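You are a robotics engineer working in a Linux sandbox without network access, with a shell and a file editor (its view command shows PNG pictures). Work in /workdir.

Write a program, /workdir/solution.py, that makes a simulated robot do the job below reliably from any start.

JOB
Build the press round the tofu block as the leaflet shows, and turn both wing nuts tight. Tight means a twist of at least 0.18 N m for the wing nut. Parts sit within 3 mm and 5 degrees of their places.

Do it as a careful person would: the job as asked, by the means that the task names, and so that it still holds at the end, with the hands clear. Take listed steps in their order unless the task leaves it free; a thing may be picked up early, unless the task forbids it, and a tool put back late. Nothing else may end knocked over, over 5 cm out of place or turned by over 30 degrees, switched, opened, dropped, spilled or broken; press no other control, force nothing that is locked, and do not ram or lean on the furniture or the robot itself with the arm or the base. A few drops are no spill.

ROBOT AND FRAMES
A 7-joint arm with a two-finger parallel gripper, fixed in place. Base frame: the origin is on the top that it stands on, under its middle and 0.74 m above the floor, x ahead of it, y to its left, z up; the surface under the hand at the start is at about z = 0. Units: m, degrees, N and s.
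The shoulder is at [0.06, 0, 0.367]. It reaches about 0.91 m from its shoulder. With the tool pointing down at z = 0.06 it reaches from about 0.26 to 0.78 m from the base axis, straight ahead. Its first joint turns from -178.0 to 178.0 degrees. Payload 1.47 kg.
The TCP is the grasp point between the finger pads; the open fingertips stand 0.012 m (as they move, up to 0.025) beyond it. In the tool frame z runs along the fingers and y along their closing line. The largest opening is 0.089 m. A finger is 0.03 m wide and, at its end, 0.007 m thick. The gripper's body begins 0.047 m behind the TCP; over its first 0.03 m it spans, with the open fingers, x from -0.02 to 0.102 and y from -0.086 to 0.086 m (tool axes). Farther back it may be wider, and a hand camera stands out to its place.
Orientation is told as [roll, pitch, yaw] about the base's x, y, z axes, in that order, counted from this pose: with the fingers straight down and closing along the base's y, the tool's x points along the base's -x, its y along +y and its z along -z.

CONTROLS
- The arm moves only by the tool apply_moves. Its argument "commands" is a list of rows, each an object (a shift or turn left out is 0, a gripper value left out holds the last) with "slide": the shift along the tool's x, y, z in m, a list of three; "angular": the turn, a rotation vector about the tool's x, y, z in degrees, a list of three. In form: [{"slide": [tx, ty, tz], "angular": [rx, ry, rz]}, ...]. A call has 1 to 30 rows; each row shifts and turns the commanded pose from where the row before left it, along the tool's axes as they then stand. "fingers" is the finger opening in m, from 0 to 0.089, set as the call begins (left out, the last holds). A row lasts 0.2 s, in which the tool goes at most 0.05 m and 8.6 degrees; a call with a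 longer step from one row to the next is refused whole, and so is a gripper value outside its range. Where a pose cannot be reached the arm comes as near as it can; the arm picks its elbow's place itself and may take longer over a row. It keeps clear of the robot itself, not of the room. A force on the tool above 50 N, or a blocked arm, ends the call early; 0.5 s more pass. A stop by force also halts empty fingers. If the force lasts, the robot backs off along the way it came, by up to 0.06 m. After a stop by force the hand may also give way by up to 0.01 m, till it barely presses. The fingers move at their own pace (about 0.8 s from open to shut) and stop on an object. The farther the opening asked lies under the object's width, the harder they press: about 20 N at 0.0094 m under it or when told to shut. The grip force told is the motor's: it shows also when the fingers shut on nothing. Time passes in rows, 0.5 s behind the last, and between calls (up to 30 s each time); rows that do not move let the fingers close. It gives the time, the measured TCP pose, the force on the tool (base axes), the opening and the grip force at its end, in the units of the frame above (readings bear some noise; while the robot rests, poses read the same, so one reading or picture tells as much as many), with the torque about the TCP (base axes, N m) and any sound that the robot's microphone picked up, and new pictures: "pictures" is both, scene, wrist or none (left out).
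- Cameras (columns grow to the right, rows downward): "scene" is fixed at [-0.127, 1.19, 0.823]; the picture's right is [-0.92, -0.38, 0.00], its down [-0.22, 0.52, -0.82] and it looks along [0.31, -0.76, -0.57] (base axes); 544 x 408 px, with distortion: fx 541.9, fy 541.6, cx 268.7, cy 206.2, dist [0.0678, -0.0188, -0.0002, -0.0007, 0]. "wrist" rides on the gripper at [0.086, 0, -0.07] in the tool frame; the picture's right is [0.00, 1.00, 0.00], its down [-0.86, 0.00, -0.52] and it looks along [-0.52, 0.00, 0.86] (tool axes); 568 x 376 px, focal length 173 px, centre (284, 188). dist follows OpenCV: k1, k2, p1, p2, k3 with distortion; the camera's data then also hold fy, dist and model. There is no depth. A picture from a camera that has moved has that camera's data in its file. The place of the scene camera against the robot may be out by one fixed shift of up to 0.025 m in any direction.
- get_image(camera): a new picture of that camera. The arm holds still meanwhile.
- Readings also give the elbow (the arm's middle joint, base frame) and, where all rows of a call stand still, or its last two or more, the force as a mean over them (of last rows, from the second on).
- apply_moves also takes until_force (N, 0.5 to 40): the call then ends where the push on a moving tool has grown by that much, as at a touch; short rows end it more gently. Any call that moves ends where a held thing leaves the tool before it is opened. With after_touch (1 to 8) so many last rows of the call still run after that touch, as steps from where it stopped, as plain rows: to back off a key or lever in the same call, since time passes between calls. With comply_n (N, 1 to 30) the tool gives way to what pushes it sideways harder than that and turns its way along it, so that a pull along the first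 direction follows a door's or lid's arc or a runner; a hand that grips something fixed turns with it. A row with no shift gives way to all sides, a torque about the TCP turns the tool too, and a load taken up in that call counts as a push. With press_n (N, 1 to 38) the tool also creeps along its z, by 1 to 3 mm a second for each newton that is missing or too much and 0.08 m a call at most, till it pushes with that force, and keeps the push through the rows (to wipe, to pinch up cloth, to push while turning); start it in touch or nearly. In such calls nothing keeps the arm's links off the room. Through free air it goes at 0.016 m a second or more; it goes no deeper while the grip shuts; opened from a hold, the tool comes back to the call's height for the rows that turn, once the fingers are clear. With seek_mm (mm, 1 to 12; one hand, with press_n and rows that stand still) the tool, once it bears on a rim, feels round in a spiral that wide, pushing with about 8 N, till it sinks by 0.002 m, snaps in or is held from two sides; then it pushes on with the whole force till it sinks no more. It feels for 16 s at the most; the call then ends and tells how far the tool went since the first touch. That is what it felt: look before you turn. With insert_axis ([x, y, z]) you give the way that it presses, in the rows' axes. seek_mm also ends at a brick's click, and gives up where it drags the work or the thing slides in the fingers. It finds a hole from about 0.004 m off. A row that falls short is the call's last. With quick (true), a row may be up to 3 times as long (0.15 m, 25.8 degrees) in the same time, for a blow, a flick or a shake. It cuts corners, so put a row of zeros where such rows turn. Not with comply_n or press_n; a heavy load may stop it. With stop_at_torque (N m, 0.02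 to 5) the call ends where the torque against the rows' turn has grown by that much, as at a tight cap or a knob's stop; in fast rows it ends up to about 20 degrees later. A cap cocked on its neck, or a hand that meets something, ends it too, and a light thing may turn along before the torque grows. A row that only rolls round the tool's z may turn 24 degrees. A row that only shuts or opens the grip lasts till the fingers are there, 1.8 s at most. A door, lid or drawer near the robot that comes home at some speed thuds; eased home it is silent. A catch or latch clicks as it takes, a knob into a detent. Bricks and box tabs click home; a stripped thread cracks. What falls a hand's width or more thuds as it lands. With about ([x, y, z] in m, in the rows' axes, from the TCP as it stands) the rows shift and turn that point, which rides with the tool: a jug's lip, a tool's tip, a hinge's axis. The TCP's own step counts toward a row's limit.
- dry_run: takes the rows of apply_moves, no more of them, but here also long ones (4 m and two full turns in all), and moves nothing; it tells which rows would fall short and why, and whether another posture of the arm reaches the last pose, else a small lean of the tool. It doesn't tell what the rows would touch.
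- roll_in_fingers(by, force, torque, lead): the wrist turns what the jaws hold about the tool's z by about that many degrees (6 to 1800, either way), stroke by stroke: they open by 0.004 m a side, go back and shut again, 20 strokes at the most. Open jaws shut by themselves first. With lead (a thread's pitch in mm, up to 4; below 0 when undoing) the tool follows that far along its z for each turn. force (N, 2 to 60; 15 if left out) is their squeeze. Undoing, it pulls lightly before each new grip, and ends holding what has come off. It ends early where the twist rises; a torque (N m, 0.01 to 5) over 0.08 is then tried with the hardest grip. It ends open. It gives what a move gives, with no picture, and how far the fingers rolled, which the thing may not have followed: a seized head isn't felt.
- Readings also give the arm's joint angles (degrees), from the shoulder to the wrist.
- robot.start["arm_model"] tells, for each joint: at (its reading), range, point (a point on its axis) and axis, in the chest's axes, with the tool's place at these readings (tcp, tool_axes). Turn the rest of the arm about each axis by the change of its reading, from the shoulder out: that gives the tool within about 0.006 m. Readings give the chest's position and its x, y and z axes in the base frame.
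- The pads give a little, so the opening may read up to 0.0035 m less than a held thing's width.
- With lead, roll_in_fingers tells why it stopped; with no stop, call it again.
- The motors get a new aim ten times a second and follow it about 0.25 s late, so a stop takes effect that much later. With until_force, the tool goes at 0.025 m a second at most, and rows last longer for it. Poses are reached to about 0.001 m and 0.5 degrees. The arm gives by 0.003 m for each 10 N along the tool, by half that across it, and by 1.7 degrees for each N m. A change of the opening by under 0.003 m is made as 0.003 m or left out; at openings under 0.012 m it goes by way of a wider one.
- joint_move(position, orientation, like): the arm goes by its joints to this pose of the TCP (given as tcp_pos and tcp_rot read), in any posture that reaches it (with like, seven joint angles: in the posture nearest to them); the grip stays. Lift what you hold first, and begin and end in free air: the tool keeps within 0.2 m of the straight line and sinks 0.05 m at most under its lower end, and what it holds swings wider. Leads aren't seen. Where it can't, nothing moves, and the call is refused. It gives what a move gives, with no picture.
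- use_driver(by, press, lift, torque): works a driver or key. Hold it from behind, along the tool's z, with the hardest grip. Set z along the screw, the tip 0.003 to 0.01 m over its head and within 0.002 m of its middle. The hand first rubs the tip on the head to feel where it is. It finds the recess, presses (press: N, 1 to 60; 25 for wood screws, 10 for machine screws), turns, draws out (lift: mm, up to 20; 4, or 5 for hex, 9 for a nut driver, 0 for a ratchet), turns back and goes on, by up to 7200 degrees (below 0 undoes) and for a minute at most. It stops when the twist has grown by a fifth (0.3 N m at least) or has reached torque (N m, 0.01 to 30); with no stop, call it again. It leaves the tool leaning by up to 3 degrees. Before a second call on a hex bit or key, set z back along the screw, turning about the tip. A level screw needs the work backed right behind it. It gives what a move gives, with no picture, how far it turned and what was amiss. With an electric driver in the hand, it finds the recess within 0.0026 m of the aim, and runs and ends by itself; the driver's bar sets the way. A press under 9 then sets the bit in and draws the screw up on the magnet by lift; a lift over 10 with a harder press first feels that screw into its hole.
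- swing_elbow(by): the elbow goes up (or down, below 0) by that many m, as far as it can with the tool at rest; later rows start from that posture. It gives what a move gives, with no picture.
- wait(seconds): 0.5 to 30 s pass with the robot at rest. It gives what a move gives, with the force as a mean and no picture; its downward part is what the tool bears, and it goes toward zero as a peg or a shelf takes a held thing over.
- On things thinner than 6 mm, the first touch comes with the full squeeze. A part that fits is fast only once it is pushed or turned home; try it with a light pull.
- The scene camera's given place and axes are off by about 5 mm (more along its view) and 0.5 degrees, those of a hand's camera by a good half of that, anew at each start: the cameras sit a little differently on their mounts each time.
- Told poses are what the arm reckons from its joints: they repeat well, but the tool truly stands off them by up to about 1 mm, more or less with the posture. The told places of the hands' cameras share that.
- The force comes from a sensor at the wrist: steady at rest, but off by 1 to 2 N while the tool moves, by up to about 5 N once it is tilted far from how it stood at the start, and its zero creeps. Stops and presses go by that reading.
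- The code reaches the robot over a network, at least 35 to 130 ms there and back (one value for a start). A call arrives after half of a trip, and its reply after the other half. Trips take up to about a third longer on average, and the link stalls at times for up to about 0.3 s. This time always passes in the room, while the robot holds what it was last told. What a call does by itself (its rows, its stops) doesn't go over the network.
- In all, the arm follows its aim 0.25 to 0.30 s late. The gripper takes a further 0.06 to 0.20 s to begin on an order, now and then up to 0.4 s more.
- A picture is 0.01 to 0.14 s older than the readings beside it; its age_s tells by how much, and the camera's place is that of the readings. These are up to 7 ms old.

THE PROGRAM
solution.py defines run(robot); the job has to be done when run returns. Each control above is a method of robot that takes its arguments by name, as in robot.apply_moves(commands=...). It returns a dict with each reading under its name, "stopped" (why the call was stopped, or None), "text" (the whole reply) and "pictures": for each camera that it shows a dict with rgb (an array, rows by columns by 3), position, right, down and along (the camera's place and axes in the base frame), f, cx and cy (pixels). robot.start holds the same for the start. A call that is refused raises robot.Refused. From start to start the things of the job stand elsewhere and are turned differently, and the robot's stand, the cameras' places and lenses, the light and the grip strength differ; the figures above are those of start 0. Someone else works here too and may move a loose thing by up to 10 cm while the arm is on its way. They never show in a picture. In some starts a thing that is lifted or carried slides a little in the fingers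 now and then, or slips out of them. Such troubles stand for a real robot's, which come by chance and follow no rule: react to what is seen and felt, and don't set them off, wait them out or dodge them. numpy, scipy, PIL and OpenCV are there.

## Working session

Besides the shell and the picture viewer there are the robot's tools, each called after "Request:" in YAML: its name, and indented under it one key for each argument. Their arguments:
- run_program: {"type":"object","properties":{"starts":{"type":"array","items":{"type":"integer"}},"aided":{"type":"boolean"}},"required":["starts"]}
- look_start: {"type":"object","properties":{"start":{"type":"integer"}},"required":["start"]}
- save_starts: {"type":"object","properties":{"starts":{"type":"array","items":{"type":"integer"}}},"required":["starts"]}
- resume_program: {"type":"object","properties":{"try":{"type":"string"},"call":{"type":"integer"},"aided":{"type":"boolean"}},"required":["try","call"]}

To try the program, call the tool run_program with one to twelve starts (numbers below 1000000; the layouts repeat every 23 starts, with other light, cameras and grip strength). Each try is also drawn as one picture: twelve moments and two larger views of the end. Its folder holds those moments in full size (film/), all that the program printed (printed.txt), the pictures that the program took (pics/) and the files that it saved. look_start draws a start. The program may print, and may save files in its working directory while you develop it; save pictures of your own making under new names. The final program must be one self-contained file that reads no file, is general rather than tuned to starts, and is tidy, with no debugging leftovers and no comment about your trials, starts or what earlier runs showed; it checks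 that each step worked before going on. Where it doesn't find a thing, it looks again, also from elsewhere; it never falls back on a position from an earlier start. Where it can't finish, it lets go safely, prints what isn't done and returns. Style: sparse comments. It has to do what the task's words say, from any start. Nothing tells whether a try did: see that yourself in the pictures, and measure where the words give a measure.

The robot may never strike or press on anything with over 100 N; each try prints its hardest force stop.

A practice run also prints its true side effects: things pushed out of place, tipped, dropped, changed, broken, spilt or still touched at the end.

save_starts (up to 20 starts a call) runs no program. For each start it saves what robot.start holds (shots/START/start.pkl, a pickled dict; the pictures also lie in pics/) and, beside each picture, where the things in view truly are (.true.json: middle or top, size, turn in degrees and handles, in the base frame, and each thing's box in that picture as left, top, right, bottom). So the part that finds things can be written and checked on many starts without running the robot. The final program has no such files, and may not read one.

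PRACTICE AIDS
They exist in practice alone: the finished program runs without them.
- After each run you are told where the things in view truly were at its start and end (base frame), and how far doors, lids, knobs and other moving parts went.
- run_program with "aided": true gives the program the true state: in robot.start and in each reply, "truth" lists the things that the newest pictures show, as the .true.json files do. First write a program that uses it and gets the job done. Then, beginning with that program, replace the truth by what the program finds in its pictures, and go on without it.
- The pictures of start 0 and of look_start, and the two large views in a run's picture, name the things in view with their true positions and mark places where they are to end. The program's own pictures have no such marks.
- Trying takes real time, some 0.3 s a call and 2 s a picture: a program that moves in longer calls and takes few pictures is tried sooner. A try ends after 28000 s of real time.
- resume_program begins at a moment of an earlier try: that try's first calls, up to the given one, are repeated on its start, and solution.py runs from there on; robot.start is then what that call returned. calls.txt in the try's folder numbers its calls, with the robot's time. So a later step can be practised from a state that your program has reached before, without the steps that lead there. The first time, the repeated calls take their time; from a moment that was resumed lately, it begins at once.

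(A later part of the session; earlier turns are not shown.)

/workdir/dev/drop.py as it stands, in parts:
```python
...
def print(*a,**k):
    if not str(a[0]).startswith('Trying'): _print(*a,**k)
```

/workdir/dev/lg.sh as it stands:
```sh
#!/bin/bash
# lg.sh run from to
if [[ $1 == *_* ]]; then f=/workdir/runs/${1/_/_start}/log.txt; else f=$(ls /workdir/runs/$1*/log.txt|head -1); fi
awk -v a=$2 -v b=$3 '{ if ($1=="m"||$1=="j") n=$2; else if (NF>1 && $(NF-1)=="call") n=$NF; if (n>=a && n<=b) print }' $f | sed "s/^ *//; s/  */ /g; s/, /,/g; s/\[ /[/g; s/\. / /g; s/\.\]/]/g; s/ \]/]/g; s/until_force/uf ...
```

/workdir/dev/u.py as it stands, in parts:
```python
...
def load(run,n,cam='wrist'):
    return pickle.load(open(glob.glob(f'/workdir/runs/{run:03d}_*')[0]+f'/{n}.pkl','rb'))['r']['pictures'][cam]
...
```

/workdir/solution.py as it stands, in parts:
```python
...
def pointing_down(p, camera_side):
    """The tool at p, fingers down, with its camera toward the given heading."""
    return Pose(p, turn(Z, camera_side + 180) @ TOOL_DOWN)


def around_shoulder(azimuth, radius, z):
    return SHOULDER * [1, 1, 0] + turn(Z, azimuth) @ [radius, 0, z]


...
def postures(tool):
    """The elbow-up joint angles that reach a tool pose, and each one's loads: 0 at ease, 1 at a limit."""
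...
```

```bash
cd /workdir; cat src/f_plan.py; ls runs | tail -20; ls dev
```

```text
# ---------------------------------------------------------------- choosing grasps

CRUISE = 0.21
CLOSE_IN = 0.17  # the reach at which the hand gets in the way of the arm's own column
LEVEL = 30  # the tilt up to which a part counts as upright
RIGHTS_ITSELF = {NUT: 32, COLLAR: 40, TOFU: 48, BAR: 52, LID: 56}  # the tilt from which a part falls upright
STOP, SHOVE, SHAKY = 12, 1.5, 5  # the costs of putting a part down anew, of pushing it aside and of a doubtful grip
WARY, BOLD = 0.2, 0.04  # the distance to keep from the leaflet and the wall, as a share of the height
LAST_RESORT = 100  # the cost of a shove that only makes room
WRIST_SKIN = unit(np.vstack([box(1, 1, 1), np.eye(3), -np.eye(3)])) * 0.065


def overhead(tool, z=CRUISE):
    """The pose at the travelling height from which the tool comes down to a pose."""
    return Pose(around_shoulder(heading(tool.p - SHOULDER), min(reach_of(tool.p), 0.66), max(z, tool.p[2])), tool.R)


class Room:
    """The things on the bench as upright blocks, to keep the hand clear of them."""

    def __init__(self, bench, but=None, caution=WARY):
        self.bench, self.caution, self.blocks = bench, caution, []
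        self.slopes = [thing for thing in bench.fixtures if thing.kind is BACKDROP]
        for kind, pose in bench.things(but):
            for piece in [] if kind is BACKDROP else [kind.corners] if kind is NUT else kind.pieces:
                middle, size, yaw = cv2.minAreaRect(np.float32(pose(piece)[:, :2]))
                top = Pose([*middle, pose(piece)[:, 2].max()], turn(Z, yaw))
                self.blocks.append((top.inv(), np.array([*size, 0]) / 2))

    def gap(self, points, enough=0.015):
        """The least distance of the points from any thing, up to enough."""
        middle, extent = (points.min(0) + points.max(0)) / 2, np.linalg.norm(np.ptp(points[:, :2], axis=0)) / 2
        for frame, half in self.blocks:
            if np.linalg.norm(frame(middle)[:2]) < extent + half.sum() + enough:
                local = frame(points[points[:, 2] < enough - frame.p[2]])
                local[:, :2] = np.abs(local[:, :2])
                enough = np.linalg.norm(np.maximum(local - half, 0), axis=1).min(initial=enough)
        margins = points[:, 2] * self.caution
        return min([enough] + [(kind.distance(pose.inv()(points)) - margins).min() for kind, pose in self.slopes])

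    def cost(self, tool, *openings):
        """How awkward a pose of the hand is; infinite where it can't be taken."""
        joints, strain = posture(tool)
        if strain >= 1 or reach_of(tool.p - 0.33 * tool.z) > max(0.52, reach_of(tool.p) + 0.13):
            return np.inf
        wrist = WRIST_SKIN - WRIST[0] * Z - WRIST[1] * turn(Z, -joints[6])[:, 0]
        points = tool(np.vstack([finger_skin(round(opening / MM)) for opening in openings] + [HOUSING, wrist]))
        low = points[points[:, 2] < 0.012]
        gap = self.gap(points)
        if gap < 1.5 * MM or np.any(low[:, 2] < self.bench.floor(low, MM) - 0.5 * MM):
            return np.inf
        return 2 * strain ** 6 + (4 * MM / gap) ** 1.5 + (CLOSE_IN / reach_of(tool.p - 0.15 * tool.z)) ** 12


class Grasp:
    """A pose of the tool on a part, in the part's frame. A direct one is fit for bringing the part to its seat."""

    def __init__(self, tool, width, play, cost, direct):
        self.tool, self.width, self.opening = tool, width * MM, (width + play) * MM
        self.cost, self.direct = cost, direct


class Shove(Grasp):
    """The pose from which the shut fingers move a part along a stroke, which is given in the base frame.

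    They push it from behind, or drag it by bearing on its top."""

    def __init__(self, tool, stroke, cost, drag):
        super().__init__(tool, 0, 0, SHOVE + cost, False)
        self.stroke, self.drag = stroke, drag


def pinch(point, camera_side, width, depth, pitch=0, lean=0):
    """The tool with its fingertips depth mm beyond a point, at an opening of width mm."""
    R = pointing_down(point, camera_side).R @ turn(X, lean) @ turn(Y, pitch)
    return Pose(point - R[:, 2] * (fingertip(width * MM) - depth * MM), R)


@functools.cache
def upright_grasps(kind):
    def family(width, play, depths, pitches=(0,), shifts=(0,), sides=(0, 180), extra=0.0):
        for side, depth, pitch, shift in itertools.product(sides, depths, pitches, shifts):
            cost = extra + min((pitch / 25) ** 2, abs(pitch) / 20) + abs(shift) / 25 + (depths[0] - depth) / 8
            point = kind.high * Z + turn(Z, side) @ X * shift * MM
            direct = kind is not NUT or pitch == shift == 0
            yield Grasp(pinch(point, side, width, depth, pitch), width, play, cost, direct)

    if kind is TOFU:
        by_the_ends = [family(87.5, 1.5, (28 - abs(pitch) / 10,), (pitch,), (-pitch / 6,), (90, 270), 2)
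                       for pitch in range(-50, 51, 5)]
        return [*family(55, 12, (28,), (0, -10, 10, -20, 20, 30), (0, -10, 10)), *itertools.chain(*by_the_ends)]
    if kind is LONG_SIDE:
        shifts = 0, -15, 15, -30, 30
        return [*family(10, 12, (14,), shifts=shifts), *family(10, 12, (11.5,), (-12, 12), shifts, extra=0.2)]
    if kind is SHORT_SIDE:
        return [*family(10, 10, (10,), (-20, 20, -26, 26), (0, -4, 4, -8, 8))]
    if kind is LID:
        return [*family(26, 14, (18, 13), (0, -15, 15, -30, 30)),
                *family(56, 14, (18, 13), (0, -15, 15, -30, 30), sides=(90, 270), extra=0.5)]
    if kind is BAR:
        return [*family(30, 14, (13, 10), (0, -10, 10), (0, -15, 15, -30, 30))]
    if kind is COLLAR:
        return [*family(24, 12, (10,), shifts=(0, -7, 7), sides=range(0, 360, 15)),
                *family(24, 12, (8,), (-10, 10), sides=range(0, 360, 15), extra=0.5)]
    return [*family(42, 12, (18, 13, 9), (0, -15, 15), (0, -8, 8), sides=(90, 270))]


def closing_lines(kind, pose):
    """The lines along which the fingers could close on a part, each with whether it runs diagonally."""
    if kind in (NUT, COLLAR):
        start = heading(pose.z if LEVEL < pose.tilt < 180 - LEVEL else pose.x)
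        lines = [(yaw % 180 > 0, turn(Z, start + yaw) @ Y) for yaw in range(0, 360, 15)]
        if kind is NUT and 0.15 < abs(pose.x[2]) < 0.75:  # Level pads tend to spin out a nut that rests on one wing.
            lines += [(False, sign * unit(pose.x * [1, 1, 0.36])) for sign in SIGNS]
        return lines
    return [(False, sign * axis) for axis in pose.R.T for sign in SIGNS if abs(axis[2]) < 0.75]


def rate_pinch(points, flat_faces):
    """How two pads meet a part whose surface points are given in mm from the middle of the fingertips.

    Returns a cost for meeting it askew, at a slope or barely, the middle of the grip and its width."""
    def between_pads(margin):
        return points[(np.abs(points[:, 0]) < 15 + margin) & (points[:, 2] < max(margin, -1))]

    within = between_pads(-2)
    if len(within) < 10 or np.ptp(within[:, 1]) > 78 or points[np.abs(points[:, 0]) < 35, 2].min() < -62:
        return np.inf, 0, 0
    near, far = (within[y > y.max() - 0.7][:, ::2] for y in (within[:, 1], -within[:, 1]))
    width = np.ptp(within[:, 1])
    skew = np.degrees(np.arctan2(np.linalg.norm(near.mean(0) - far.mean(0)), width))
    slope = np.ptp(between_pads(2)[:, 1]) - width
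    barely = 8 / min(len(near), len(far)) if flat_faces else np.abs([near[:, 0].mean(), far[:, 0].mean()]).max() / 12
    cost = (skew / (15 if flat_faces else 12)) ** 2 + (slope / 1.5) ** 2 + barely ** 4
    return cost, within[:, 1].max() - width / 2, width


def lying_grasps(kind, pose, floor):
    """Grasps on a part however it lies."""
    surface, small = pose(kind.surface), kind in (NUT, COLLAR)
    shifts = np.arange(-20, 21, 4) * MM if small else np.linspace(-0.9, 0.9, 13) * kind.radius
    pitches = (0, -15, 15) if small else range(-60, 61, 15)
    for (diagonal, line), shift in itertools.product(closing_lines(kind, pose), shifts):
        up = unit(Z - line * line[2])
        frame = Pose(pose.p, np.stack([np.cross(line, up), line, up], 1)) @ Pose(shift * X)
        column = frame.inv()(surface)
        column = column[np.abs(column[:, 0]) < 15 * MM]
        if not len(column) or np.ptp(column[:, 1]) > 0.095:
            continue
        low, high = column.min(0), column.max(0)
        level = max(low[2] - 6 * MM, high[2] - {COLLAR: 18, TOFU: 28, BAR: 22}.get(kind, 45) * MM)
        retreat = fingertip(high[1] - low[1]) - fingertip(high[1] - low[1] + 10 * MM)
        soles = np.vstack([box(15, (low[1] / MM - out, high[1] / MM + out), (-back / MM,))
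                           for out, back in ((0, 0), (7, 0), (12, retreat))])
        for pitch in pitches:
            tips = frame @ pointing_down(Z * (level + 15 * MM * np.sin(np.radians(abs(pitch)))), 0)
            tips = tips @ Pose(R=turn(Y, pitch))
            corners = tips(soles)
            tips = tips.shifted(up * max(0, (floor(corners, 2 * MM) - corners[:, 2]).max()) / up[2])
            cost, middle, width = rate_pinch(tips.inv()(surface) / MM, not small)
            if cost < 8:
                tool = pose.inv() @ tips @ Pose([0, middle * MM, -fingertip(width * MM)])
                shaky = diagonal or (small and width * MM < 1.8 * kind.high[0])
                cost += 2 * SHAKY * shaky + abs(shift) / 0.05 + (pitch / (8 if small else 60)) ** 2
                yield Grasp(tool, width, 10, cost, False)


def ways_down(kind, grasp):
    """How a part held so can be put down to advantage: what that costs, which of its directions is up when it is
    let go, and which is up once it has come to rest."""
    halfway = {LONG_SIDE: (X, -X), SHORT_SIDE: (X, -X), NUT: (Y, -Y)}.get(kind, ())
    stances = [(0, Z)] + [(0, -Z)] * (kind in REVERSIBLE) + [(STOP, up) for up in halfway]
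    hand = grasp.tool(np.vstack([finger_skin(round(grasp.width / MM)), HOUSING]))
    for cost, up in stances:
        slant, most = angle_between(up, -grasp.tool.z), 0 if cost else RIGHTS_ITSELF.get(kind, 0)
        tipped = [(tilt, turn(np.cross(grasp.tool.z, up), tilt) @ up)
                  for tilt in range(0, most + 1, 4) if 0 <= slant - tilt < 75]
        clear = [(cost + tilt / 10 + ((slant - tilt) / 60) ** 4, tip, up) for tilt, tip in tipped
                 if (hand @ tip).min() > (kind.corners @ tip).min() - 2 * MM]
        yield from sorted(clear, key=first)[:5]


class Planner:
    """Finds how to take a part so that it gets to one of its seats, if need be by way of a stop on the bench.

    It shuns the poses of the tool that have led to mishaps."""

    def __init__(self, bench, thing, mishaps=(), caution=WARY):
        self.bench, self.thing, self.kind, self.room = bench, thing, thing.kind, Room(bench, thing, caution)
        self.mishaps, self.best_seat = mishaps, functools.cache(self._best_seat)

    def distrust(self, tool):
        return 4 * sum(bad.angle(tool) < 8 and bad.distance(tool) < 0.01 for bad in self.mishaps)

    def hand_cost(self, tool, *openings):
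        return self.room.cost(tool, *openings) + self.distrust(tool)

    def _best_seat(self, grasp):
        """The cost and the pose of the easiest free seat for a part held so."""
        turns = range(0, 360, 15 if self.kind in (COLLAR, NUT) else 180)
        stroke = [Pose(R=turn(Z, yaw)) @ grasp.tool for yaw in ((0, -90, -180) if self.kind is NUT else (0,))]
        seats = self.bench.seats_under(self.thing) or self.bench.free_seats(self.kind)
        poses = [seat @ Pose(R=turn(Z, yaw)) for seat in seats for yaw in turns]
        costs = [max(self.hand_cost(self.bench.base.pose @ pose @ tool, grasp.opening) for tool in stroke)
                 for pose in poses]
        return min(costs), poses[np.argmin(costs)]

    def spots(self):
        """Level, empty places on and between the boards, nearby and at an easy reach."""
        corners = np.vstack([pose(kind.corners) for kind, pose in self.bench.boards + [self.bench.base]])
        area = cv2.convexHull(np.float32(corners[:, :2]))
        scored = []
        for spot in level_grid(self.bench.base.pose.p, 0, 0.025, 24).reshape(-1, 3):
            levels = self.bench.floor(spot + circle(0, 45, 0, 12))
            if cv2.pointPolygonTest(area, spot[:2], False) > 0 and levels.min() == levels.max() < 0.02:
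                gap, way = self.room.gap(spot[None], 0.15), np.linalg.norm((spot - self.thing.pose.p)[:2])
                score = gap - abs(reach_of(spot) - 0.4) / 2 - way / 6
                scored += [(score, Pose(spot + levels[0] * Z))] * int(gap > 0.035)
        return [pose.p for _, pose in itertools.islice(apart(scored, 0.06), 4 if self.kind.radius < 0.03 else 8)]

    def fits_there(self, pose):
        points = pose(self.kind.surface[::3])
        return np.ptp(self.bench.floor(points)) == 0 and self.room.gap(points) > 0.012

    def best_grasp(self, pose, bias=lambda tool: 0, best=np.inf):
        """The cost and the grasp that is best for the part at a pose."""
        def onward(grasp):
            seated = self.best_seat(grasp)[0] if grasp.direct else np.inf
            if seated < STOP:
                return seated
            unturned = STOP + 2 if self.kind in RIGHTS_ITSELF else 3 * STOP
            return min(seated, STOP + min(map(first, ways_down(self.kind, grasp)), default=unturned))

        chosen, upright = None, upright_grasps(self.kind) if pose.tilt < 2 * LEVEL else []
        for least, choice in (0, upright), (STOP, lying_grasps(self.kind, pose, self.bench.floor)):
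            if least >= best:
                break
            for cost, grasp in sorted(((grasp.cost + bias(pose @ grasp.tool), grasp) for grasp in choice), key=first):
                if cost + least >= best:
                    break
                cost += 0 if grasp.direct else onward(grasp)
                if cost < best:
                    cost += self.hand_cost(pose @ grasp.tool, grasp.width, grasp.opening)
                if cost < best and grasp.direct:
                    cost += onward(grasp)
                if cost < best:
                    best, chosen = cost, grasp
        return best, chosen

    def shoves(self, pose, lane, length):
        """The ways in which the fingers can move the part along a lane's x axis."""
        ahead = (lane.inv() @ pose)(self.kind.surface)
        ahead = ahead[np.abs(ahead[:, 1]) < 17 * MM]
        for side in -90, 0, 90, 180:
            fingers = pinch(0 * Z, side, 0, 0)(finger_skin(0))
            sole = fingers[fingers[:, 2] < MM]
            back = ahead[:, 0].min() - fingers[fingers[:, 2] < ahead[:, 2].max(), 0].max() - 4 * MM
            floor = max(self.bench.floor(lane(sole + x * X), 2 * MM).max() for x in (back, back + 1.5 * length))
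            for lift in 1.5 * MM, 14 * MM:
                met = ahead[ahead[:, 2] > floor + lift + 3 * MM, 0]
                if len(met):
                    tool = pose.inv() @ lane @ pinch(np.array([back, 0, floor + lift]), side, 0, 0)
                    stroke = lane.x * (met.min() - sole[:, 0].max() - back + length)
                    yield Shove(tool, stroke, (side % 180 == 0) + 50 * lift, False)
            for lead in (0, 0.6 * ahead[:, 0].max()) if self.kind not in (NUT, TOFU) else ():
                under = ahead[np.all(np.abs(ahead - lead * X)[:, :2] < sole[:, :2].max(0), axis=1), 2]
                if len(under):
                    tool = pose.inv() @ lane @ pinch(np.array([lead, 0, under.max()]), side, 0, 0)
                    yield Shove(tool, lane.x * length, 0.5, True)

    def slides(self, pose):
        """The free lanes from a pose: how cramped the part would be at each one's end, its pose there, and shoves."""
        kind, floor, surface = self.kind, self.bench.floor, pose(self.kind.surface[::3])
        others = self.bench.things(self.thing)
        least = np.clip(clearance(surface, others) - 1.5 * MM, -4 * MM, MM)
        on_wing_tips = kind is NUT and pose.tilt > 160  # It topples when it is pushed across its wings.
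        for yaw in (-105, -90, -75, 75, 90, 105) if on_wing_tips else range(0, 360, 15):
            lane = Pose(pose.p * [1, 1, 0], turn(Z, heading(pose.x) + yaw))
            for length in (0.025, 0.04, 0.06) + (0.085, 0.11, 0.14, 0.17, 0.2) * int(kind.radius > 0.05):
                track = np.vstack([surface + lane.x * (length - short) for short in (0, 0.008, 0.016)])
                if clearance(track, others) < least or np.any(track[:, 2] < floor(track) - 4 * MM):
                    break
                moved = pose.shifted(lane.x * length)
                end = kind.resting(kind.levelled(moved), floor(moved.p))
                end = end if clearance(end(kind.surface[::3]), others) > 0 else moved
                around = np.vstack([end(kind.corners) + offset for offset in circle(0, 25, 0, 8)])
                cramped = 8 * np.mean(floor(around) > floor(end.p)) - 50 * self.room.gap(around, 0.04)
                cramped += 3 * length ** 0.5 + 10 * max(0, reach_of(end.p) - 0.55)
                yield cramped, end, self.shoves(pose, lane, length)

    def first_move(self, pose, bias=lambda tool: 0):
        """The cost and the best grasp, or a shove where that leads to a surer one and topples nothing."""
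        best, chosen = self.best_grasp(pose, bias)
        sound = chosen and chosen.cost + self.distrust(pose @ chosen.tool) < SHAKY and best < 2 * STOP
        if sound or (self.kind in (LONG_SIDE, SHORT_SIDE) and abs(pose.y[2]) < 0.1):
            return best, chosen
        options = [(cramped + shove.cost + bias(pose @ shove.tool) + self.distrust(pose @ shove.tool), shove, end)
                   for cramped, end, shoves in self.slides(pose) for shove in shoves]
        rated = []
        for _, shove, end in sorted(options, key=first):
            if end in rated or len(rated) >= (4 if best < LAST_RESORT else 24):
                continue
            tool = pose @ shove.tool
            strain = max(self.hand_cost(tool.shifted(share * shove.stroke), 0) for share in (0, 0.5, 1))
            cost = shove.cost + bias(tool) + strain / 2
            if cost < np.inf:
                rated.append(end)
                onward, grasp = self.best_grasp(end, best=best - cost - 0.5)
                cost += onward if grasp else LAST_RESORT + 0.2 / end.distance(pose)
                if cost < best:
                    best, chosen = cost, shove
        if best >= LAST_RESORT and self.room.caution == WARY:
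            return Planner(self.bench, self.thing, self.mishaps, BOLD).first_move(pose, bias)
        return best, chosen

    def stop(self, grasp, pose):
        """How to put down a part that is held at a pose, and how it will then rest."""
        ways, as_it_is = list(ways_down(self.kind, grasp)), (0, pose.R[2], pose.R[2])
        for choice in [way for way in ways if way[0] < STOP], [way for way in ways if way[0] >= STOP], [as_it_is]:
            options = []
            for spot, yaw, (cost, *ups) in itertools.product(self.spots, range(0, 360, 15), choice):
                put = turn(Z, yaw) @ swing(ups[0], Z)
                put, rest = (self.kind.resting(Pose(spot, R), spot[2]) for R in (put, swing(put @ ups[1], Z) @ put))
                if self.fits_there(rest):
                    cost += self.hand_cost(put.shifted(2 * MM * Z) @ grasp.tool, grasp.opening)
                    cost += 2 * put.distance(pose) + put.angle(pose) / 180
                    options.append((cost, put, right_way_up(self.kind, rest)))
            best, chosen = np.inf, None
            for cost, put, rest in sorted(options, key=first)[:20]:
                cost += self.room.cost(overhead(put @ grasp.tool), grasp.opening)
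                onward, next_grasp = self.best_grasp(rest, best=best - cost) if cost < best else (0, None)
                if next_grasp:
                    best, chosen = cost + onward, (put, rest)
            if chosen:
                return chosen
        raise Failed(f"there is no place to put the {self.kind.name} down")
083_start128
084_start107
084_start115
084_start117
084_start122
084_start125
084_start127
085_start129
085_start130
085_start131
085_start132
085_start133
085_start134
085_start135
085_start136
085_start137
085_start138
085_start139
085_start140
086_start138
ba.py
barsearch.py
cal.pkl
cal1.npy
common.py
drop.py
e1.py
e2.py
e3.py
e31.py
e32.py
e33.py
e34.py
e35.py
e36.py
e4.py
e5.py
e6.py
e60.py
e7.py
e8.py
e9.py
endcheck.py
grips.py
k1.py
k2.py
k3.py
k4.py
leaf.py
lg.sh
lib0.py
lib1.py
m1.py
m2.py
moved.py
ng2.py
nutgrip.py
nuts.pkl
par.sh
pv.py
rec.py
rep.py
rs.py
rv.py
sheet.py
slips.py
sm.sh
st.py
sub.py
t1.py
t10.py
t11.py
t12.py
t13.py
t14.py
t15.py
t16.py
t17.py
t18.py
t19.py
t2.py
t20.py
t21.py
t22.py
t23.py
t24.py
t25.py
t26.py
t27.py
t28.py
t29.py
t3.py
t30.py
t31.py
t32.py
t33.py
t34.py
t35.py
t36.py
t37.py
t38.py
t39.py
t4.py
t40.py
t41.py
t42.py
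t43.py
t44.py
t45.py
t46.py
t47.py
t48.py
t49.py
t5.py
t50.py
t51.py
t52.py
t53.py
t54.py
t55.py
t56.py
t57.py
t58.py
t6.py
t60.py
t7.py
t8.py
t9.py
tightcheck.py
tofu2.py
tofu_only.py
tofus.py
trace.py
u.py
v.py
x0.py
```

```bash
cd /workdir; ls runs/085_start137 runs/085_start138 runs/086_start138; cat runs/085_start137/printed.txt; grep -n -i -E "stop|force" runs/085_start137/calls.txt | head -20; sed -n 1,5p runs/085_start137/calls.txt; cat dev/trace.py dev/common.py dev/e60.py dev/rs.py
```

```text
runs/085_start137:
calls.txt
film
film.png
pics
printed.txt
solution.py

runs/085_start138:
calls.txt
film
film.png
pics
printed.txt
solution.py

runs/086_start138:
calls.txt
film
film.png
log.txt
printed.txt
solution.py
Trying again: the long side isn't in the fingers.
Trying again: the long side isn't in the fingers.
Trying again: the fingers didn't get down to the lid.
Trying again: the arm stopped on its way (the held thing left the tool; the commanded pose is now the measured one).
Trying again: the collar isn't where it was.
Trying again: the arm stopped on its way (the held thing left the tool; the commanded pose is now the measured one).
Trying again: the wing nut isn't in the fingers.
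Trying again: the wing nut isn't in the fingers.
The press is built and both wing nuts are tight.
1 0.9 s apply_moves
2 5.7 s joint_move
3 5.8 s get_image
4 8.1 s joint_move
5 8.2 s get_image

import time as _t, traceback as _tb
_N0=[0]; _B=[None]; _V=[]; _depth=[0]
def _fmt(a):
    if isinstance(a,Pose): return show(a)
    if isinstance(a,Thing): return f'{getattr(a.kind,"name","?")} {show(a.pose)}'
    if isinstance(a,Kind): return a.name
    if isinstance(a,(float,np.floating)): return f'{a:.4g}'
    if isinstance(a,(int,str,bool,np.ndarray,np.bool_,type(None))): return str(a)
    if isinstance(a,tuple): return '('+', '.join(map(_fmt,a))+')'
    return '.'
_N={'tofu':'tofu block','lid':'press lid','bar':'press bar','collar':'black collar','wing nut':'wing nut','long side':'long mould side','short side':'short mould side','base':'tofu press base'}
_LAST={}
def _tr(th):
    T=[t for t in _LAST.get('truth') or [] if t['name']==_N.get(th.kind.name)]
    if not T: return ''
    t=min(T,key=lambda t:np.linalg.norm(th.pose.p-t['centre']))
    return f" TRUE d {((th.pose.p-t['centre'])*1000).round(1)} yaw {t['yaw']} tilt {t['tilt']}"
def _wrap(cls,name):
    f=getattr(cls,name)
    def g(self,*a,**k):
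        _B[0]=self; ind=' '*_depth[0]; short=name in('recognise','inspect_grip','confirm','track_base')
        if not short: log(ind+'>',name,*[_fmt(x) for x in a],f'call {_LAST["n"]}')
        if name in('mount_part','insert','screw_down','line_up','take','put_down','tighten','approach','recover','inspect_press'): _S[(_LAST['n'],name)]=_full(self,a)
        _depth[0]+=1
        try: r=f(self,*a,**k)
        except Exception as e: log(ind+'!',name,repr(e)[:200]); raise
        finally: _depth[0]-=1
        if name in('recognise',): log(ind+'=',name,_fmt(r),_fmt(a[0]),_tr(a[0]),f'v{len(_V)-1}')
        if name=='confirm': log(ind+'=',name,_fmt(r),show(self.bench.base.pose.inv()@a[0].pose),_tr(a[0]),f'v{len(_V)-1}')
        if name=='inspect_grip': log(ind+'=',name,_fmt(r),'vs grasp',show(self.grasp.tool@self.in_hand),_tr(self.held),f'v{len(_V)-1}')
        if name in('search_base','track_base'): log(ind+'=',name,_fmt(r),show(self.bench.base.pose),_tr(self.bench.base))
        if name in('survey_boards',):
            for t in self.bench.loose: log(ind+'   ',_fmt(t))
        if name=='look_round':
            for k,l in self.bench.leads.items():
                for s,p in list(apart(l,0.02))[:3]*bool(self.bench.missing(k)): log(ind+'= lead',f'{s:.2f}',_fmt(Thing(k,p)),_tr(Thing(k,p)),f'v{len(_V)-1}')
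        if _V and name in('recognise','inspect_grip','track_base','confirm'): _V[-1]['after']=_state(self)
        return r
    setattr(cls,name,g)
_S={}
_KN={id(v):k for k,v in globals().items() if isinstance(v,Solid)}
def _pp(p): return p and (p.p.tolist(),p.R.tolist())
def _full(s,a):
    b=s.bench; L=lambda ts:[(_KN[id(t.kind)],_pp(t.pose)) for t in ts]; g=s.grasp
    return dict(base=_pp(b.base.pose),boards=L(b.boards),fixtures=L(b.fixtures),loose=L(b.loose),seated=L(b.seated),mount=_pp(s.mount),aim=_pp(s.arm.aim),
        held=b.loose.index(s.held) if s.held in b.loose else None,in_hand=_pp(s.in_hand),grasp=g and (_pp(g.tool),float(g.width),float(g.opening),bool(g.direct)),seat=[_pp(x) for x in a if isinstance(x,Pose)])
def _restore(s,d):
    L=lambda ts:[Thing(globals()[k.replace("LEAFLET","BACKDROP")],Pose(*p)) for k,p in ts]; b=s.bench=Bench(Pose(*d['base']))
    b.boards,b.fixtures,b.loose,b.seated=L(d['boards']),L(d['fixtures']),L(d['loose']),L(d['seated']); s.mount=Pose(*d['mount']); s.arm.aim=Pose(*d['aim'])
    if d['held'] is not None:
        s.held=b.loose[d['held']]; s.in_hand=Pose(*d['in_hand']); t,w,o,n=d['grasp']; s.grasp=Grasp(Pose(*t),w/MM,(o-w)/MM,0,n)
    _B[0]=s
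    return [Pose(*p) for p in d['seat']]
def _state(s): return s.bench and [(t.kind.name,t.pose.p,t.pose.R,t is getattr(s,'held',None)) for t in [s.bench.base]+s.bench.loose+s.bench.seated]
for _c in (Scout,)+tuple(Builder.__mro__[:-2]):
    for _n in list(_c.__dict__):
        if callable(_c.__dict__[_n]) and _n not in('__init__','risk','planner','look','rise','room','outline','hand','carry','come_close','finish','aloft','aim_at','check_grip','awkwardness','holding','height_over','release','withdraw','touch_down','parts_left','present_grasp','plan_search'): _wrap(_c,_n)
_look=Scout.look
def _lk(s):
    v=_look(s); h=getattr(s,'in_hand',None)
    _V.append(dict(png=cv2.imencode('.png',v.rgb)[1],f=v.focal,c=v.middle+0.5,cam=(v.camera.p,v.camera.R),tool=(v.tool.p,v.tool.R),w=v.opening,before=_state(s),in_hand=h and (h.p,h.R),truth=_LAST.get('truth'))); return v
Scout.look=_lk
class _R:
    def __init__(s,r): s.r=r; s.start=r.start; s.Refused=r.Refused; _LAST['n']=_N0[0]
    def __getattr__(s,n):
        def f(**k):
            _LAST['n']+=1
            try: r=getattr(s.r,n)(**k)
            except s.Refused as e: _LAST['n']-=1; log('   refused',n,e,np.round(k.get('like',0))); raise
            if n=='get_image': _LAST['truth']=r.get('truth')
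            if n=='joint_move': log(' '*_depth[0]+'  j',_LAST['n'],'t',r['clock'],(np.array(r['tcp_pos'])*1000).round(),np.round(k['like']),np.round(np.subtract(r['joint angles'],k['like'])),'w',round(r['gripper_width']*1000,1),'g',r['gripper_force'],(r['stopped'] or '')[:60],*[l for l in r['text'].split('\n') if 'heard' in l])
            if n=='apply_moves':
                c=k['commands']; o={a:round(float(b),4) if isinstance(b,float) else b for a,b in k.items() if a not in('commands','insert_axis')}
                extra=[l for l in r['text'].split('\n') if 'sound' in l.lower() or 'heard' in l.lower() or 'note' in l.lower() or 'first touch' in l]
                log(' '*_depth[0]+'  m',_LAST['n'],len(c),(np.sum([x['slide'] for x in c],0)*1000).round(1),o,'t',r['clock'],(np.array(r['tcp_pos'])*1000).round(1),r['tcp_rot'],'w',round(r['gripper_width']*1000,1),'g',r['gripper_force'],'F',r['ft_force'],'T',r['ft_torque'],(r['stopped'] or '')[:60],*[l[-32:] if 'first touch' in l else l for l in extra])
            return r
        return f
_run=run
def run(robot):
    t=_t.process_time()
    try: _run(_R(robot))
    except Exception: print(_tb.format_exc()[-900:])
    print('cpu',round(_t.process_time()-t),'pics',len(_V),'clock',_B[0].arm.reply['clock'])
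    pickle.dump(_V,open('views.pkl','wb')); pickle.dump(_S,open('states.pkl','wb'))

import pickle
np.set_printoptions(suppress=True,linewidth=200,precision=4)
def show(p): return f"{(p.p*1000).round(1)} rpy {Rotation.from_matrix(p.R).as_euler('xyz',degrees=True).round(1)}"
TRUTH={}
def note(r):
    t=r.get('truth') or []
    for n in set(x['name'] for x in t):
        new=[x for x in t if x['name']==n]
        old=[o for o in TRUTH.get(n,[]) if all(np.linalg.norm(np.subtract(o['centre'],x['centre']))>0.005 for x in new)]
        TRUTH[n]=(new+old)[:2 if n in('wing nut','black collar') or 'side' in n else 1]
LOG=open('log.txt','w') if __name__!='__main__' else None
def log(*a): print(*a,file=LOG,flush=True)

def wrap(d): return (d + 180) % 360 - 180

def run(robot):
    arm=Arm(robot); print(arm.joints,show(arm.pose),arm.opening, posture(arm.pose))
    print([(j['at'],j['range']) for j in robot.start['arm_model']['joints']] if 'arm_model' in robot.start and 'joints' in robot.start['arm_model'] else list(robot.start.get('arm_model',{})))
    path=helix(arm.aim,arm.aim.p,180,4)
    print(robot.dry_run(commands=arm._rows(path[:30])[0])['text'][:500])
    ok=arm.follow(path,stop_at_torque=0.08); print(ok,arm.joints,show(arm.pose),arm.reply['text'][:900])
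"rs.py run call [experiment.py]: builds solution.py that resumes from a logged state"
import sys,glob,pickle,os
run,call=sys.argv[1],int(sys.argv[2])
S=pickle.load(open(glob.glob(f'/workdir/runs/{run.replace("_","_start")}{"" if "_" in run else "*"}/states.pkl')[0],'rb'))
keys=[k for k in S if k[0]==call]
if not keys: print(list(S)); sys.exit(1)
t=f"\n_D={S[keys[0]]!r}\n_N0[0]={call}\n"
if len(sys.argv)>3: t+=open(sys.argv[3]).read()+"\ndef _run(robot):\n    b=Builder(robot); exp(b,*_restore(b,_D))\n"
else: t+="Builder.survey=lambda s:_restore(s,_D)\n"
open('/workdir/tmp/rs_.py','w').write(t); os.system('/workdir/mk.sh dev/trace.py tmp/rs_.py'); print(keys)
```

```bash
cd /workdir; cat runs/086_start138/printed.txt | cut -c1-600 | head -60; cat runs/085_start138/printed.txt
```

```text
[ 80.2  -8.9 -49.3 151.5 168.1 -35.1  91.7] [244.4  88.5 177.4] rpy [-179.8    0.   129.2] 0.0041 (array([ -57.0673,  -23.7934,   68.0073,  154.3773, -145.143 ,  -40.6688,   32.    ]), np.float64(0.95))
['at', 'range', 'point', 'axis', 'slides', 'tcp', 'tool_axes']
would fall short: row 25, 26, 27, 28, 29, 30 (row 25: joint 5, 7 at its end (1 is at the shoulder); short by 0.002 m and 4.0 degrees; another posture of the arm reaches the last pose)
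False [ 59.9  -6.2 -32.5 151.1 174.8 -34.6 176. ] [245.1  88.3 177. ] rpy [-179.6    0.2   35.8] clock: 1072.7
tcp_pos: [0.2451, 0.0883, 0.177]
tcp_rot: [-0.4, -0.2, -144.2]
ft_force: [-1.4, 2.4, 0.0]
ft_torque: [0.06, 0.09, 0.04]
gripper_width: 0.0041
gripper_force: 26.5
joint angles: [59.9, -6.2, -32.5, 151.1, 174.8, -34.6, 176.0]
elbow: [0.091, -0.003, 0.6628]
out of reach, approached as far as the arm can: row 25 (row 25: joint 5, 7 at its end (1 is at the shoulder); short by 0.002 m and 4.0 degrees)
joints allow a turn about the tool's z of: [0.0, -360.0]
chest position: [0.0, -0.0, 0.3668]
chest axes: [[1.0, 0.0, 0.0], [0.0, 1.0, 0.0], [0.0, 0.0, 1.0]]
Trying again: the hand didn't get there (out of reach).
Trying again: the hand didn't get there (out of reach).
Trying again: the wing nut can't be gripped where it lies.
Trying again: the fingers didn't shut on the wing nut.
Trying again: the wing nut isn't where it was.
Trying again: the wing nut can't be gripped where it lies.
Trying again: the wing nut can't be gripped where it lies.
Trying again: the wing nut isn't where it was.
Trying again: the wing nut isn't where it was.
Trying again: the wing nut can't be gripped where it lies.
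Trying again: the wing nut can't be gripped where it lies.
Trying again: the hand didn't get there (stopped in row 5: the force on the tool passed its limit at 78 N (the readings are from after the stop); the commanded pose is now the measured one).
Trying again: the hand didn't get there (out of reach).
Trying again: the wing nut can't be gripped where it lies.
Stopped: the wing nut wasn't found. Not done: wing nut.
```

```bash
cd /workdir; cat > dev/t61.py <<'E'
exec(open('solution.py').read())
import pickle,glob
np.set_printoptions(suppress=True,linewidth=200,precision=2)
s=pickle.load(open(sorted(glob.glob('shots/*/start.pkl'))[0],'rb'))
print(s['arm_model']['range'])
for r in (0.19,0.2,0.205,0.21,0.22,0.23,0.24,0.25,0.27):
    p=around_shoulder(25.6,r,0.177)
    j,l=postures(pointing_down(p,25.6))
    print(r,len(j),'normal',(j[:,5]>=10).sum())
    k=j[:,5]>=10
    if k.any():
        i=(l[k]**8).sum(1).argmin(); print('   ',j[k][i],l[k][i])
p=np.array([.2444,.0885,.1774])
for h in (129,39,-51):
    j,l=postures(pointing_down(p,h)); print(h)
    for a,b in list(zip(j,l))[::3]: print('  ',a,b)
E
python3 dev/t61.py
```

```text
[[-175.0, 175.0], [-116.0, 118.0], [-175.0, 175.0], [-3.0, 181.0], [-175.0, 175.0], [-95.0, 178.0], [-175.0, 175.0]]
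0.19 76 normal 0
0.2 74 normal 0
0.205 74 normal 0
0.21 74 normal 0
0.22 72 normal 0
0.23 72 normal 0
0.24 70 normal 0
0.25 70 normal 0
0.27 71 normal 3
    [ 25.6  -23.55  -0.   167.82   0.    35.73   0.  ] [0.15 0.21 0.   0.99 0.   0.05 0.   0.   0.  ]
129
   [ -78.02  -76.51   74.49  162.51 -108.75  -81.7   -10.  ] [0.45 0.68 0.62 0.91 0.64 0.99 0.06 0.95 1.16]
   [ -74.31  -62.71   73.41  161.16 -114.51  -69.39   -4.  ] [0.43 0.56 0.61 0.89 0.67 0.89 0.02 0.95 1.1 ]
   [ -71.1   -52.43   72.37  159.87 -119.95  -60.66    2.  ] [0.41 0.47 0.6  0.87 0.71 0.82 0.01 0.95 1.04]
   [ -68.17  -44.4    71.42  158.64 -125.19  -54.25    8.  ] [0.4  0.4  0.6  0.85 0.74 0.77 0.05 0.95 0.97]
   [ -65.37  -37.91   70.53  157.49 -130.3   -49.42   14.  ] [0.38 0.34 0.59 0.83 0.77 0.73 0.08 0.95 0.91]
   [ -62.6   -32.49   69.64  156.42 -135.29  -45.71   20.  ] [0.36 0.29 0.58 0.81 0.8  0.7  0.12 0.95 0.85]
   [ -59.73  -27.84   68.67  155.44 -140.2   -42.81   26.  ] [0.35 0.25 0.57 0.8  0.82 0.68 0.15 0.95 0.79]
   [ -56.65  -23.77   67.49  154.55 -145.04  -40.53   32.  ] [0.33 0.21 0.56 0.78 0.85 0.66 0.19 0.95 0.73]
   [ -53.18  -20.14   65.95  153.76 -149.83  -38.73   38.  ] [0.31 0.18 0.55 0.77 0.88 0.65 0.22 0.95 0.67]
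   [ -49.06  -16.87   63.78  153.08 -154.58  -37.32   44.  ] [0.29 0.15 0.53 0.76 0.91 0.63 0.26 0.95 0.61]
   [ -43.86  -13.89   60.55  152.5  -159.29  -36.23   50.  ] [0.26 0.12 0.5  0.75 0.94 0.63 0.29 0.95 0.55]
   [ -36.85  -11.18   55.53  152.04 -163.98  -35.41   56.  ] [0.21 0.1  0.46 0.74 0.96 0.62 0.33 0.95 0.48]
   [ -26.63   -8.79   47.33  151.69 -168.65  -34.82   62.  ] [0.15 0.08 0.39 0.74 0.99 0.61 0.36 0.95 0.4 ]
   [ 83.07  -9.83 -51.57 151.84 166.53 -35.06  94.  ] [0.48 0.09 0.43 0.74 0.98 0.62 0.55 0.95 0.44]
   [ 91.6  -12.38 -58.1  152.24 161.85 -35.75 100.  ] [0.53 0.11 0.48 0.75 0.95 0.62 0.59 0.95 0.51]
   [ 97.67 -15.2  -62.19 152.75 157.16 -36.69 106.  ] [0.57 0.14 0.52 0.75 0.92 0.63 0.62 0.95 0.58]
   [102.31 -18.31 -64.86 153.38 152.43 -37.92 112.  ] [0.59 0.16 0.54 0.76 0.9  0.64 0.66 0.95 0.64]
   [106.1  -21.74 -66.71 154.11 147.66 -39.5  118.  ] [0.62 0.19 0.56 0.78 0.87 0.65 0.69 0.95 0.7 ]
   [109.37 -25.56 -68.06 154.94 142.85 -41.5  124.  ] [0.64 0.23 0.57 0.79 0.84 0.67 0.73 0.95 0.76]
   [112.33 -29.87 -69.13 155.87 137.98 -44.04 130.  ] [0.65 0.27 0.58 0.8  0.81 0.69 0.76 0.95 0.82]
   [115.14 -34.84 -70.05 156.9  133.03 -47.28 136.  ] [0.67 0.31 0.58 0.82 0.78 0.71 0.8  0.95 0.88]
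   [117.91 -40.7  -70.93 158.   128.   -51.46 142.  ] [0.69 0.36 0.59 0.84 0.75 0.75 0.84 0.95 0.94]
   [120.75 -47.82 -71.84 159.19 122.83 -56.93 148.  ] [0.7  0.43 0.6  0.85 0.72 0.79 0.87 0.95 1.  ]
   [123.79 -56.75 -72.83 160.45 117.51 -64.28 154.  ] [0.72 0.51 0.61 0.87 0.69 0.85 0.91 0.95 1.07]
   [127.18 -68.44 -73.9  161.77 111.94 -74.43 160.  ] [0.74 0.61 0.62 0.89 0.66 0.93 0.94 0.95 1.13]
39
   [  93.83  -13.29  -59.67  152.4   160.29  -36.03 -168.  ] [0.55 0.12 0.5  0.75 0.94 0.62 0.99 0.95 0.53]
   [  99.34  -16.21  -63.2   152.95  155.58  -37.07 -162.  ] [0.58 0.14 0.53 0.76 0.92 0.63 0.95 0.95 0.6 ]
   [ 103.65  -19.42  -65.55  153.61  150.84  -38.4  -156.  ] [0.6  0.17 0.55 0.77 0.89 0.64 0.92 0.95 0.66]
   [ 107.23  -22.96  -67.2   154.37  146.06  -40.11 -150.  ] [0.62 0.21 0.56 0.78 0.86 0.66 0.88 0.95 0.72]
   [ 110.38  -26.93  -68.44  155.24  141.23  -42.28 -144.  ] [0.64 0.24 0.57 0.79 0.83 0.67 0.85 0.95 0.78]
   [ 113.28  -31.44  -69.44  156.2   136.34  -45.03 -138.  ] [0.66 0.28 0.58 0.81 0.8  0.7  0.81 0.95 0.84]
   [ 116.06  -36.68  -70.35  157.26  131.37  -48.55 -132.  ] [0.67 0.33 0.59 0.82 0.77 0.72 0.78 0.95 0.9 ]
   [ 118.84  -42.91  -71.23  158.39  126.29  -53.11 -126.  ] [0.69 0.38 0.59 0.84 0.74 0.76 0.74 0.95 0.96]
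   [ 121.74  -50.56  -72.16  159.6   121.08  -59.14 -120.  ] [0.71 0.45 0.6  0.86 0.71 0.81 0.71 0.95 1.02]
   [ 124.87  -60.28  -73.18  160.88  115.69  -67.29 -114.  ] [0.73 0.54 0.61 0.88 0.68 0.87 0.67 0.95 1.09]
   [ 128.44  -73.19  -74.26  162.22  110.01  -78.69 -108.  ] [0.75 0.65 0.62 0.9  0.65 0.97 0.64 0.95 1.15]
   [ -75.47  -66.84   73.77  161.61 -112.63  -73.01   84.  ] [0.44 0.6  0.61 0.89 0.66 0.92 0.49 0.95 1.12]
   [ -72.13  -55.55   72.71  160.29 -118.16  -63.27   90.  ] [0.42 0.5  0.61 0.87 0.7  0.84 0.53 0.95 1.06]
   [ -69.13  -46.88   71.73  159.04 -123.47  -56.19   96.  ] [0.4  0.42 0.6  0.85 0.73 0.79 0.56 0.95 1.  ]
   [ -66.3   -39.94   70.83  157.87 -128.61  -50.89  102.  ] [0.39 0.36 0.59 0.83 0.76 0.74 0.6  0.95 0.93]
   [ -63.53  -34.2    69.94  156.77 -133.64  -46.84  108.  ] [0.37 0.31 0.58 0.82 0.79 0.71 0.64 0.95 0.87]
   [ -60.71  -29.32   69.01  155.76 -138.57  -43.7   114.  ] [0.35 0.26 0.58 0.8  0.82 0.69 0.67 0.95 0.81]
   [ -57.71  -25.07   67.91  154.84 -143.43  -41.23  120.  ] [0.34 0.22 0.57 0.79 0.84 0.67 0.71 0.95 0.75]
   [ -54.4   -21.31   66.52  154.01 -148.24  -39.29  126.  ] [0.32 0.19 0.55 0.77 0.87 0.65 0.74 0.95 0.69]
   [ -50.53  -17.92   64.59  153.29 -153.    -37.76  132.  ] [0.29 0.16 0.54 0.76 0.9  0.64 0.78 0.95 0.63]
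   [ -45.75  -14.85   61.78  152.68 -157.72  -36.56  138.  ] [0.27 0.13 0.51 0.75 0.93 0.63 0.81 0.95 0.57]
   [ -39.45  -12.05   57.47  152.18 -162.42  -35.65  144.  ] [0.23 0.11 0.48 0.75 0.96 0.62 0.85 0.95 0.5 ]
   [ -30.52   -9.55   50.54  151.8  -167.1   -34.99  150.  ] [0.18 0.09 0.42 0.74 0.98 0.62 0.88 0.95 0.43]
-51
   [ -66.3   -39.94   70.83  157.87 -128.61  -50.89 -168.  ] [0.39 0.36 0.59 0.83 0.76 0.74 0.99 0.95 0.93]
   [ -63.53  -34.2    69.94  156.77 -133.64  -46.84 -162.  ] [0.37 0.31 0.58 0.82 0.79 0.71 0.95 0.95 0.87]
   [ -60.71  -29.32   69.01  155.76 -138.57  -43.7  -156.  ] [0.35 0.26 0.58 0.8  0.82 0.69 0.92 0.95 0.81]
   [ -57.71  -25.07   67.91  154.84 -143.43  -41.23 -150.  ] [0.34 0.22 0.57 0.79 0.84 0.67 0.88 0.95 0.75]
   [ -54.4   -21.31   66.52  154.01 -148.24  -39.29 -144.  ] [0.32 0.19 0.55 0.77 0.87 0.65 0.85 0.95 0.69]
   [ -50.53  -17.92   64.59  153.29 -153.    -37.76 -138.  ] [0.29 0.16 0.54 0.76 0.9  0.64 0.81 0.95 0.63]
   [ -45.75  -14.85   61.78  152.68 -157.72  -36.56 -132.  ] [0.27 0.13 0.51 0.75 0.93 0.63 0.78 0.95 0.57]
   [ -39.45  -12.05   57.47  152.18 -162.42  -35.65 -126.  ] [0.23 0.11 0.48 0.75 0.96 0.62 0.74 0.95 0.5 ]
   [ -30.52   -9.55   50.54  151.8  -167.1   -34.99 -120.  ] [0.18 0.09 0.42 0.74 0.98 0.62 0.71 0.95 0.43]
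   [ 79.38  -9.06 -48.56 151.73 168.09 -34.88 -88.  ] [0.46 0.08 0.4  0.74 0.99 0.62 0.52 0.95 0.41]
   [ 89.1  -11.49 -56.27 152.09 163.42 -35.49 -82.  ] [0.52 0.1  0.47 0.74 0.96 0.62 0.48 0.95 0.49]
   [ 95.84 -14.23 -61.02 152.57 158.72 -36.35 -76.  ] [0.56 0.13 0.51 0.75 0.93 0.63 0.45 0.95 0.55]
   [100.88 -17.25 -64.08 153.16 154.01 -37.48 -70.  ] [0.59 0.15 0.53 0.76 0.91 0.64 0.41 0.95 0.62]
   [104.91 -20.56 -66.16 153.85 149.26 -38.93 -64.  ] [0.61 0.18 0.55 0.77 0.88 0.65 0.38 0.95 0.68]
   [108.32 -24.23 -67.65 154.65 144.46 -40.78 -58.  ] [0.63 0.22 0.56 0.78 0.85 0.66 0.34 0.95 0.74]
   [111.36 -28.37 -68.79 155.55 139.61 -43.12 -52.  ] [0.65 0.25 0.57 0.8  0.82 0.68 0.31 0.95 0.8 ]
   [114.21 -33.1  -69.75 156.55 134.69 -46.11 -46.  ] [0.66 0.3  0.58 0.81 0.79 0.7  0.27 0.95 0.86]
   [116.98 -38.63 -70.64 157.63 129.69 -49.94 -40.  ] [0.68 0.34 0.59 0.83 0.76 0.74 0.24 0.95 0.92]
   [119.79 -45.28 -71.53 158.79 124.57 -54.93 -34.  ] [0.7  0.4  0.6  0.85 0.73 0.78 0.2  0.95 0.98]
   [122.75 -53.53 -72.49 160.02 119.31 -61.58 -28.  ] [0.71 0.48 0.6  0.87 0.7  0.83 0.16 0.95 1.05]
   [126.   -64.16 -73.54 161.32 113.83 -70.65 -22.  ] [0.73 0.57 0.61 0.89 0.67 0.9  0.13 0.95 1.11]
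```

```bash
cd /workdir; ls runs | grep -E "start(0|23|46|69|92|115|138)$"; dev/lg.sh 084_115 1 100000 200 | grep -n -E "screw_down|line_up" | tail; cat tmp/layouts.py | head -30
```

```text
006_start0
025_start0
035_start0
036_start0
038_start0
080_start115
084_start115
085_start138
086_start138
201:> line_up [0 36 51] rpy [0 0 180] 0.58 call 125
221:> line_up [0 36 51] rpy [0 0 180] 0 call 135
259:> line_up [52 0 55] rpy [0 0 90] 0.58 call 158
300:> line_up [-52 0 55] rpy [0 0 -90] 0.58 call 184
338:> line_up [0 0 84] rpy [0 0 180] 0.58 call 208
343:! line_up Lost("the lid isnt in the fingers")
375:> line_up [0 0 84] rpy [0 0 180] 0.58 call 228
401:> line_up [0 0 84] rpy [0 0 180] 0 call 242
476:> line_up [0 0 112] rpy [0 0 180] 1 call 292
523:> line_up [0 0 112] rpy [0 0 180] 0 call 314
import json,pickle,numpy as np
def things(s):
    seen={}
    for c in ['scene','wrist']:
        for t in json.load(open(f'/workdir/shots/{s}/pics/000_{c}.true.json'))['things']:
            seen[(t['name'],tuple(t['centre']))]=t
    return [seen[k] for k in sorted(seen)]
if __name__=='__main__':
    names=set()
    for s in range(23):
        for t in things(s): names.add((t['name'],tuple(t['size'])))
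    print(sorted(names))
    for n in ['tofu press base','tofu block','press lid','press bar','black collar','wing nut','long mould side','short mould side']:
        print(n)
        for s in range(23):
            print('  ',s,' | '.join(f"{t['centre'][0]:.2f},{t['centre'][1]:.2f},{t['centre'][2]:.3f} r{np.hypot(t['centre'][0]-.06,t['centre'][1]):.2f} y{t['yaw']:.0f} t{t['tilt']}" for t in things(s) if t['name']==n))
```

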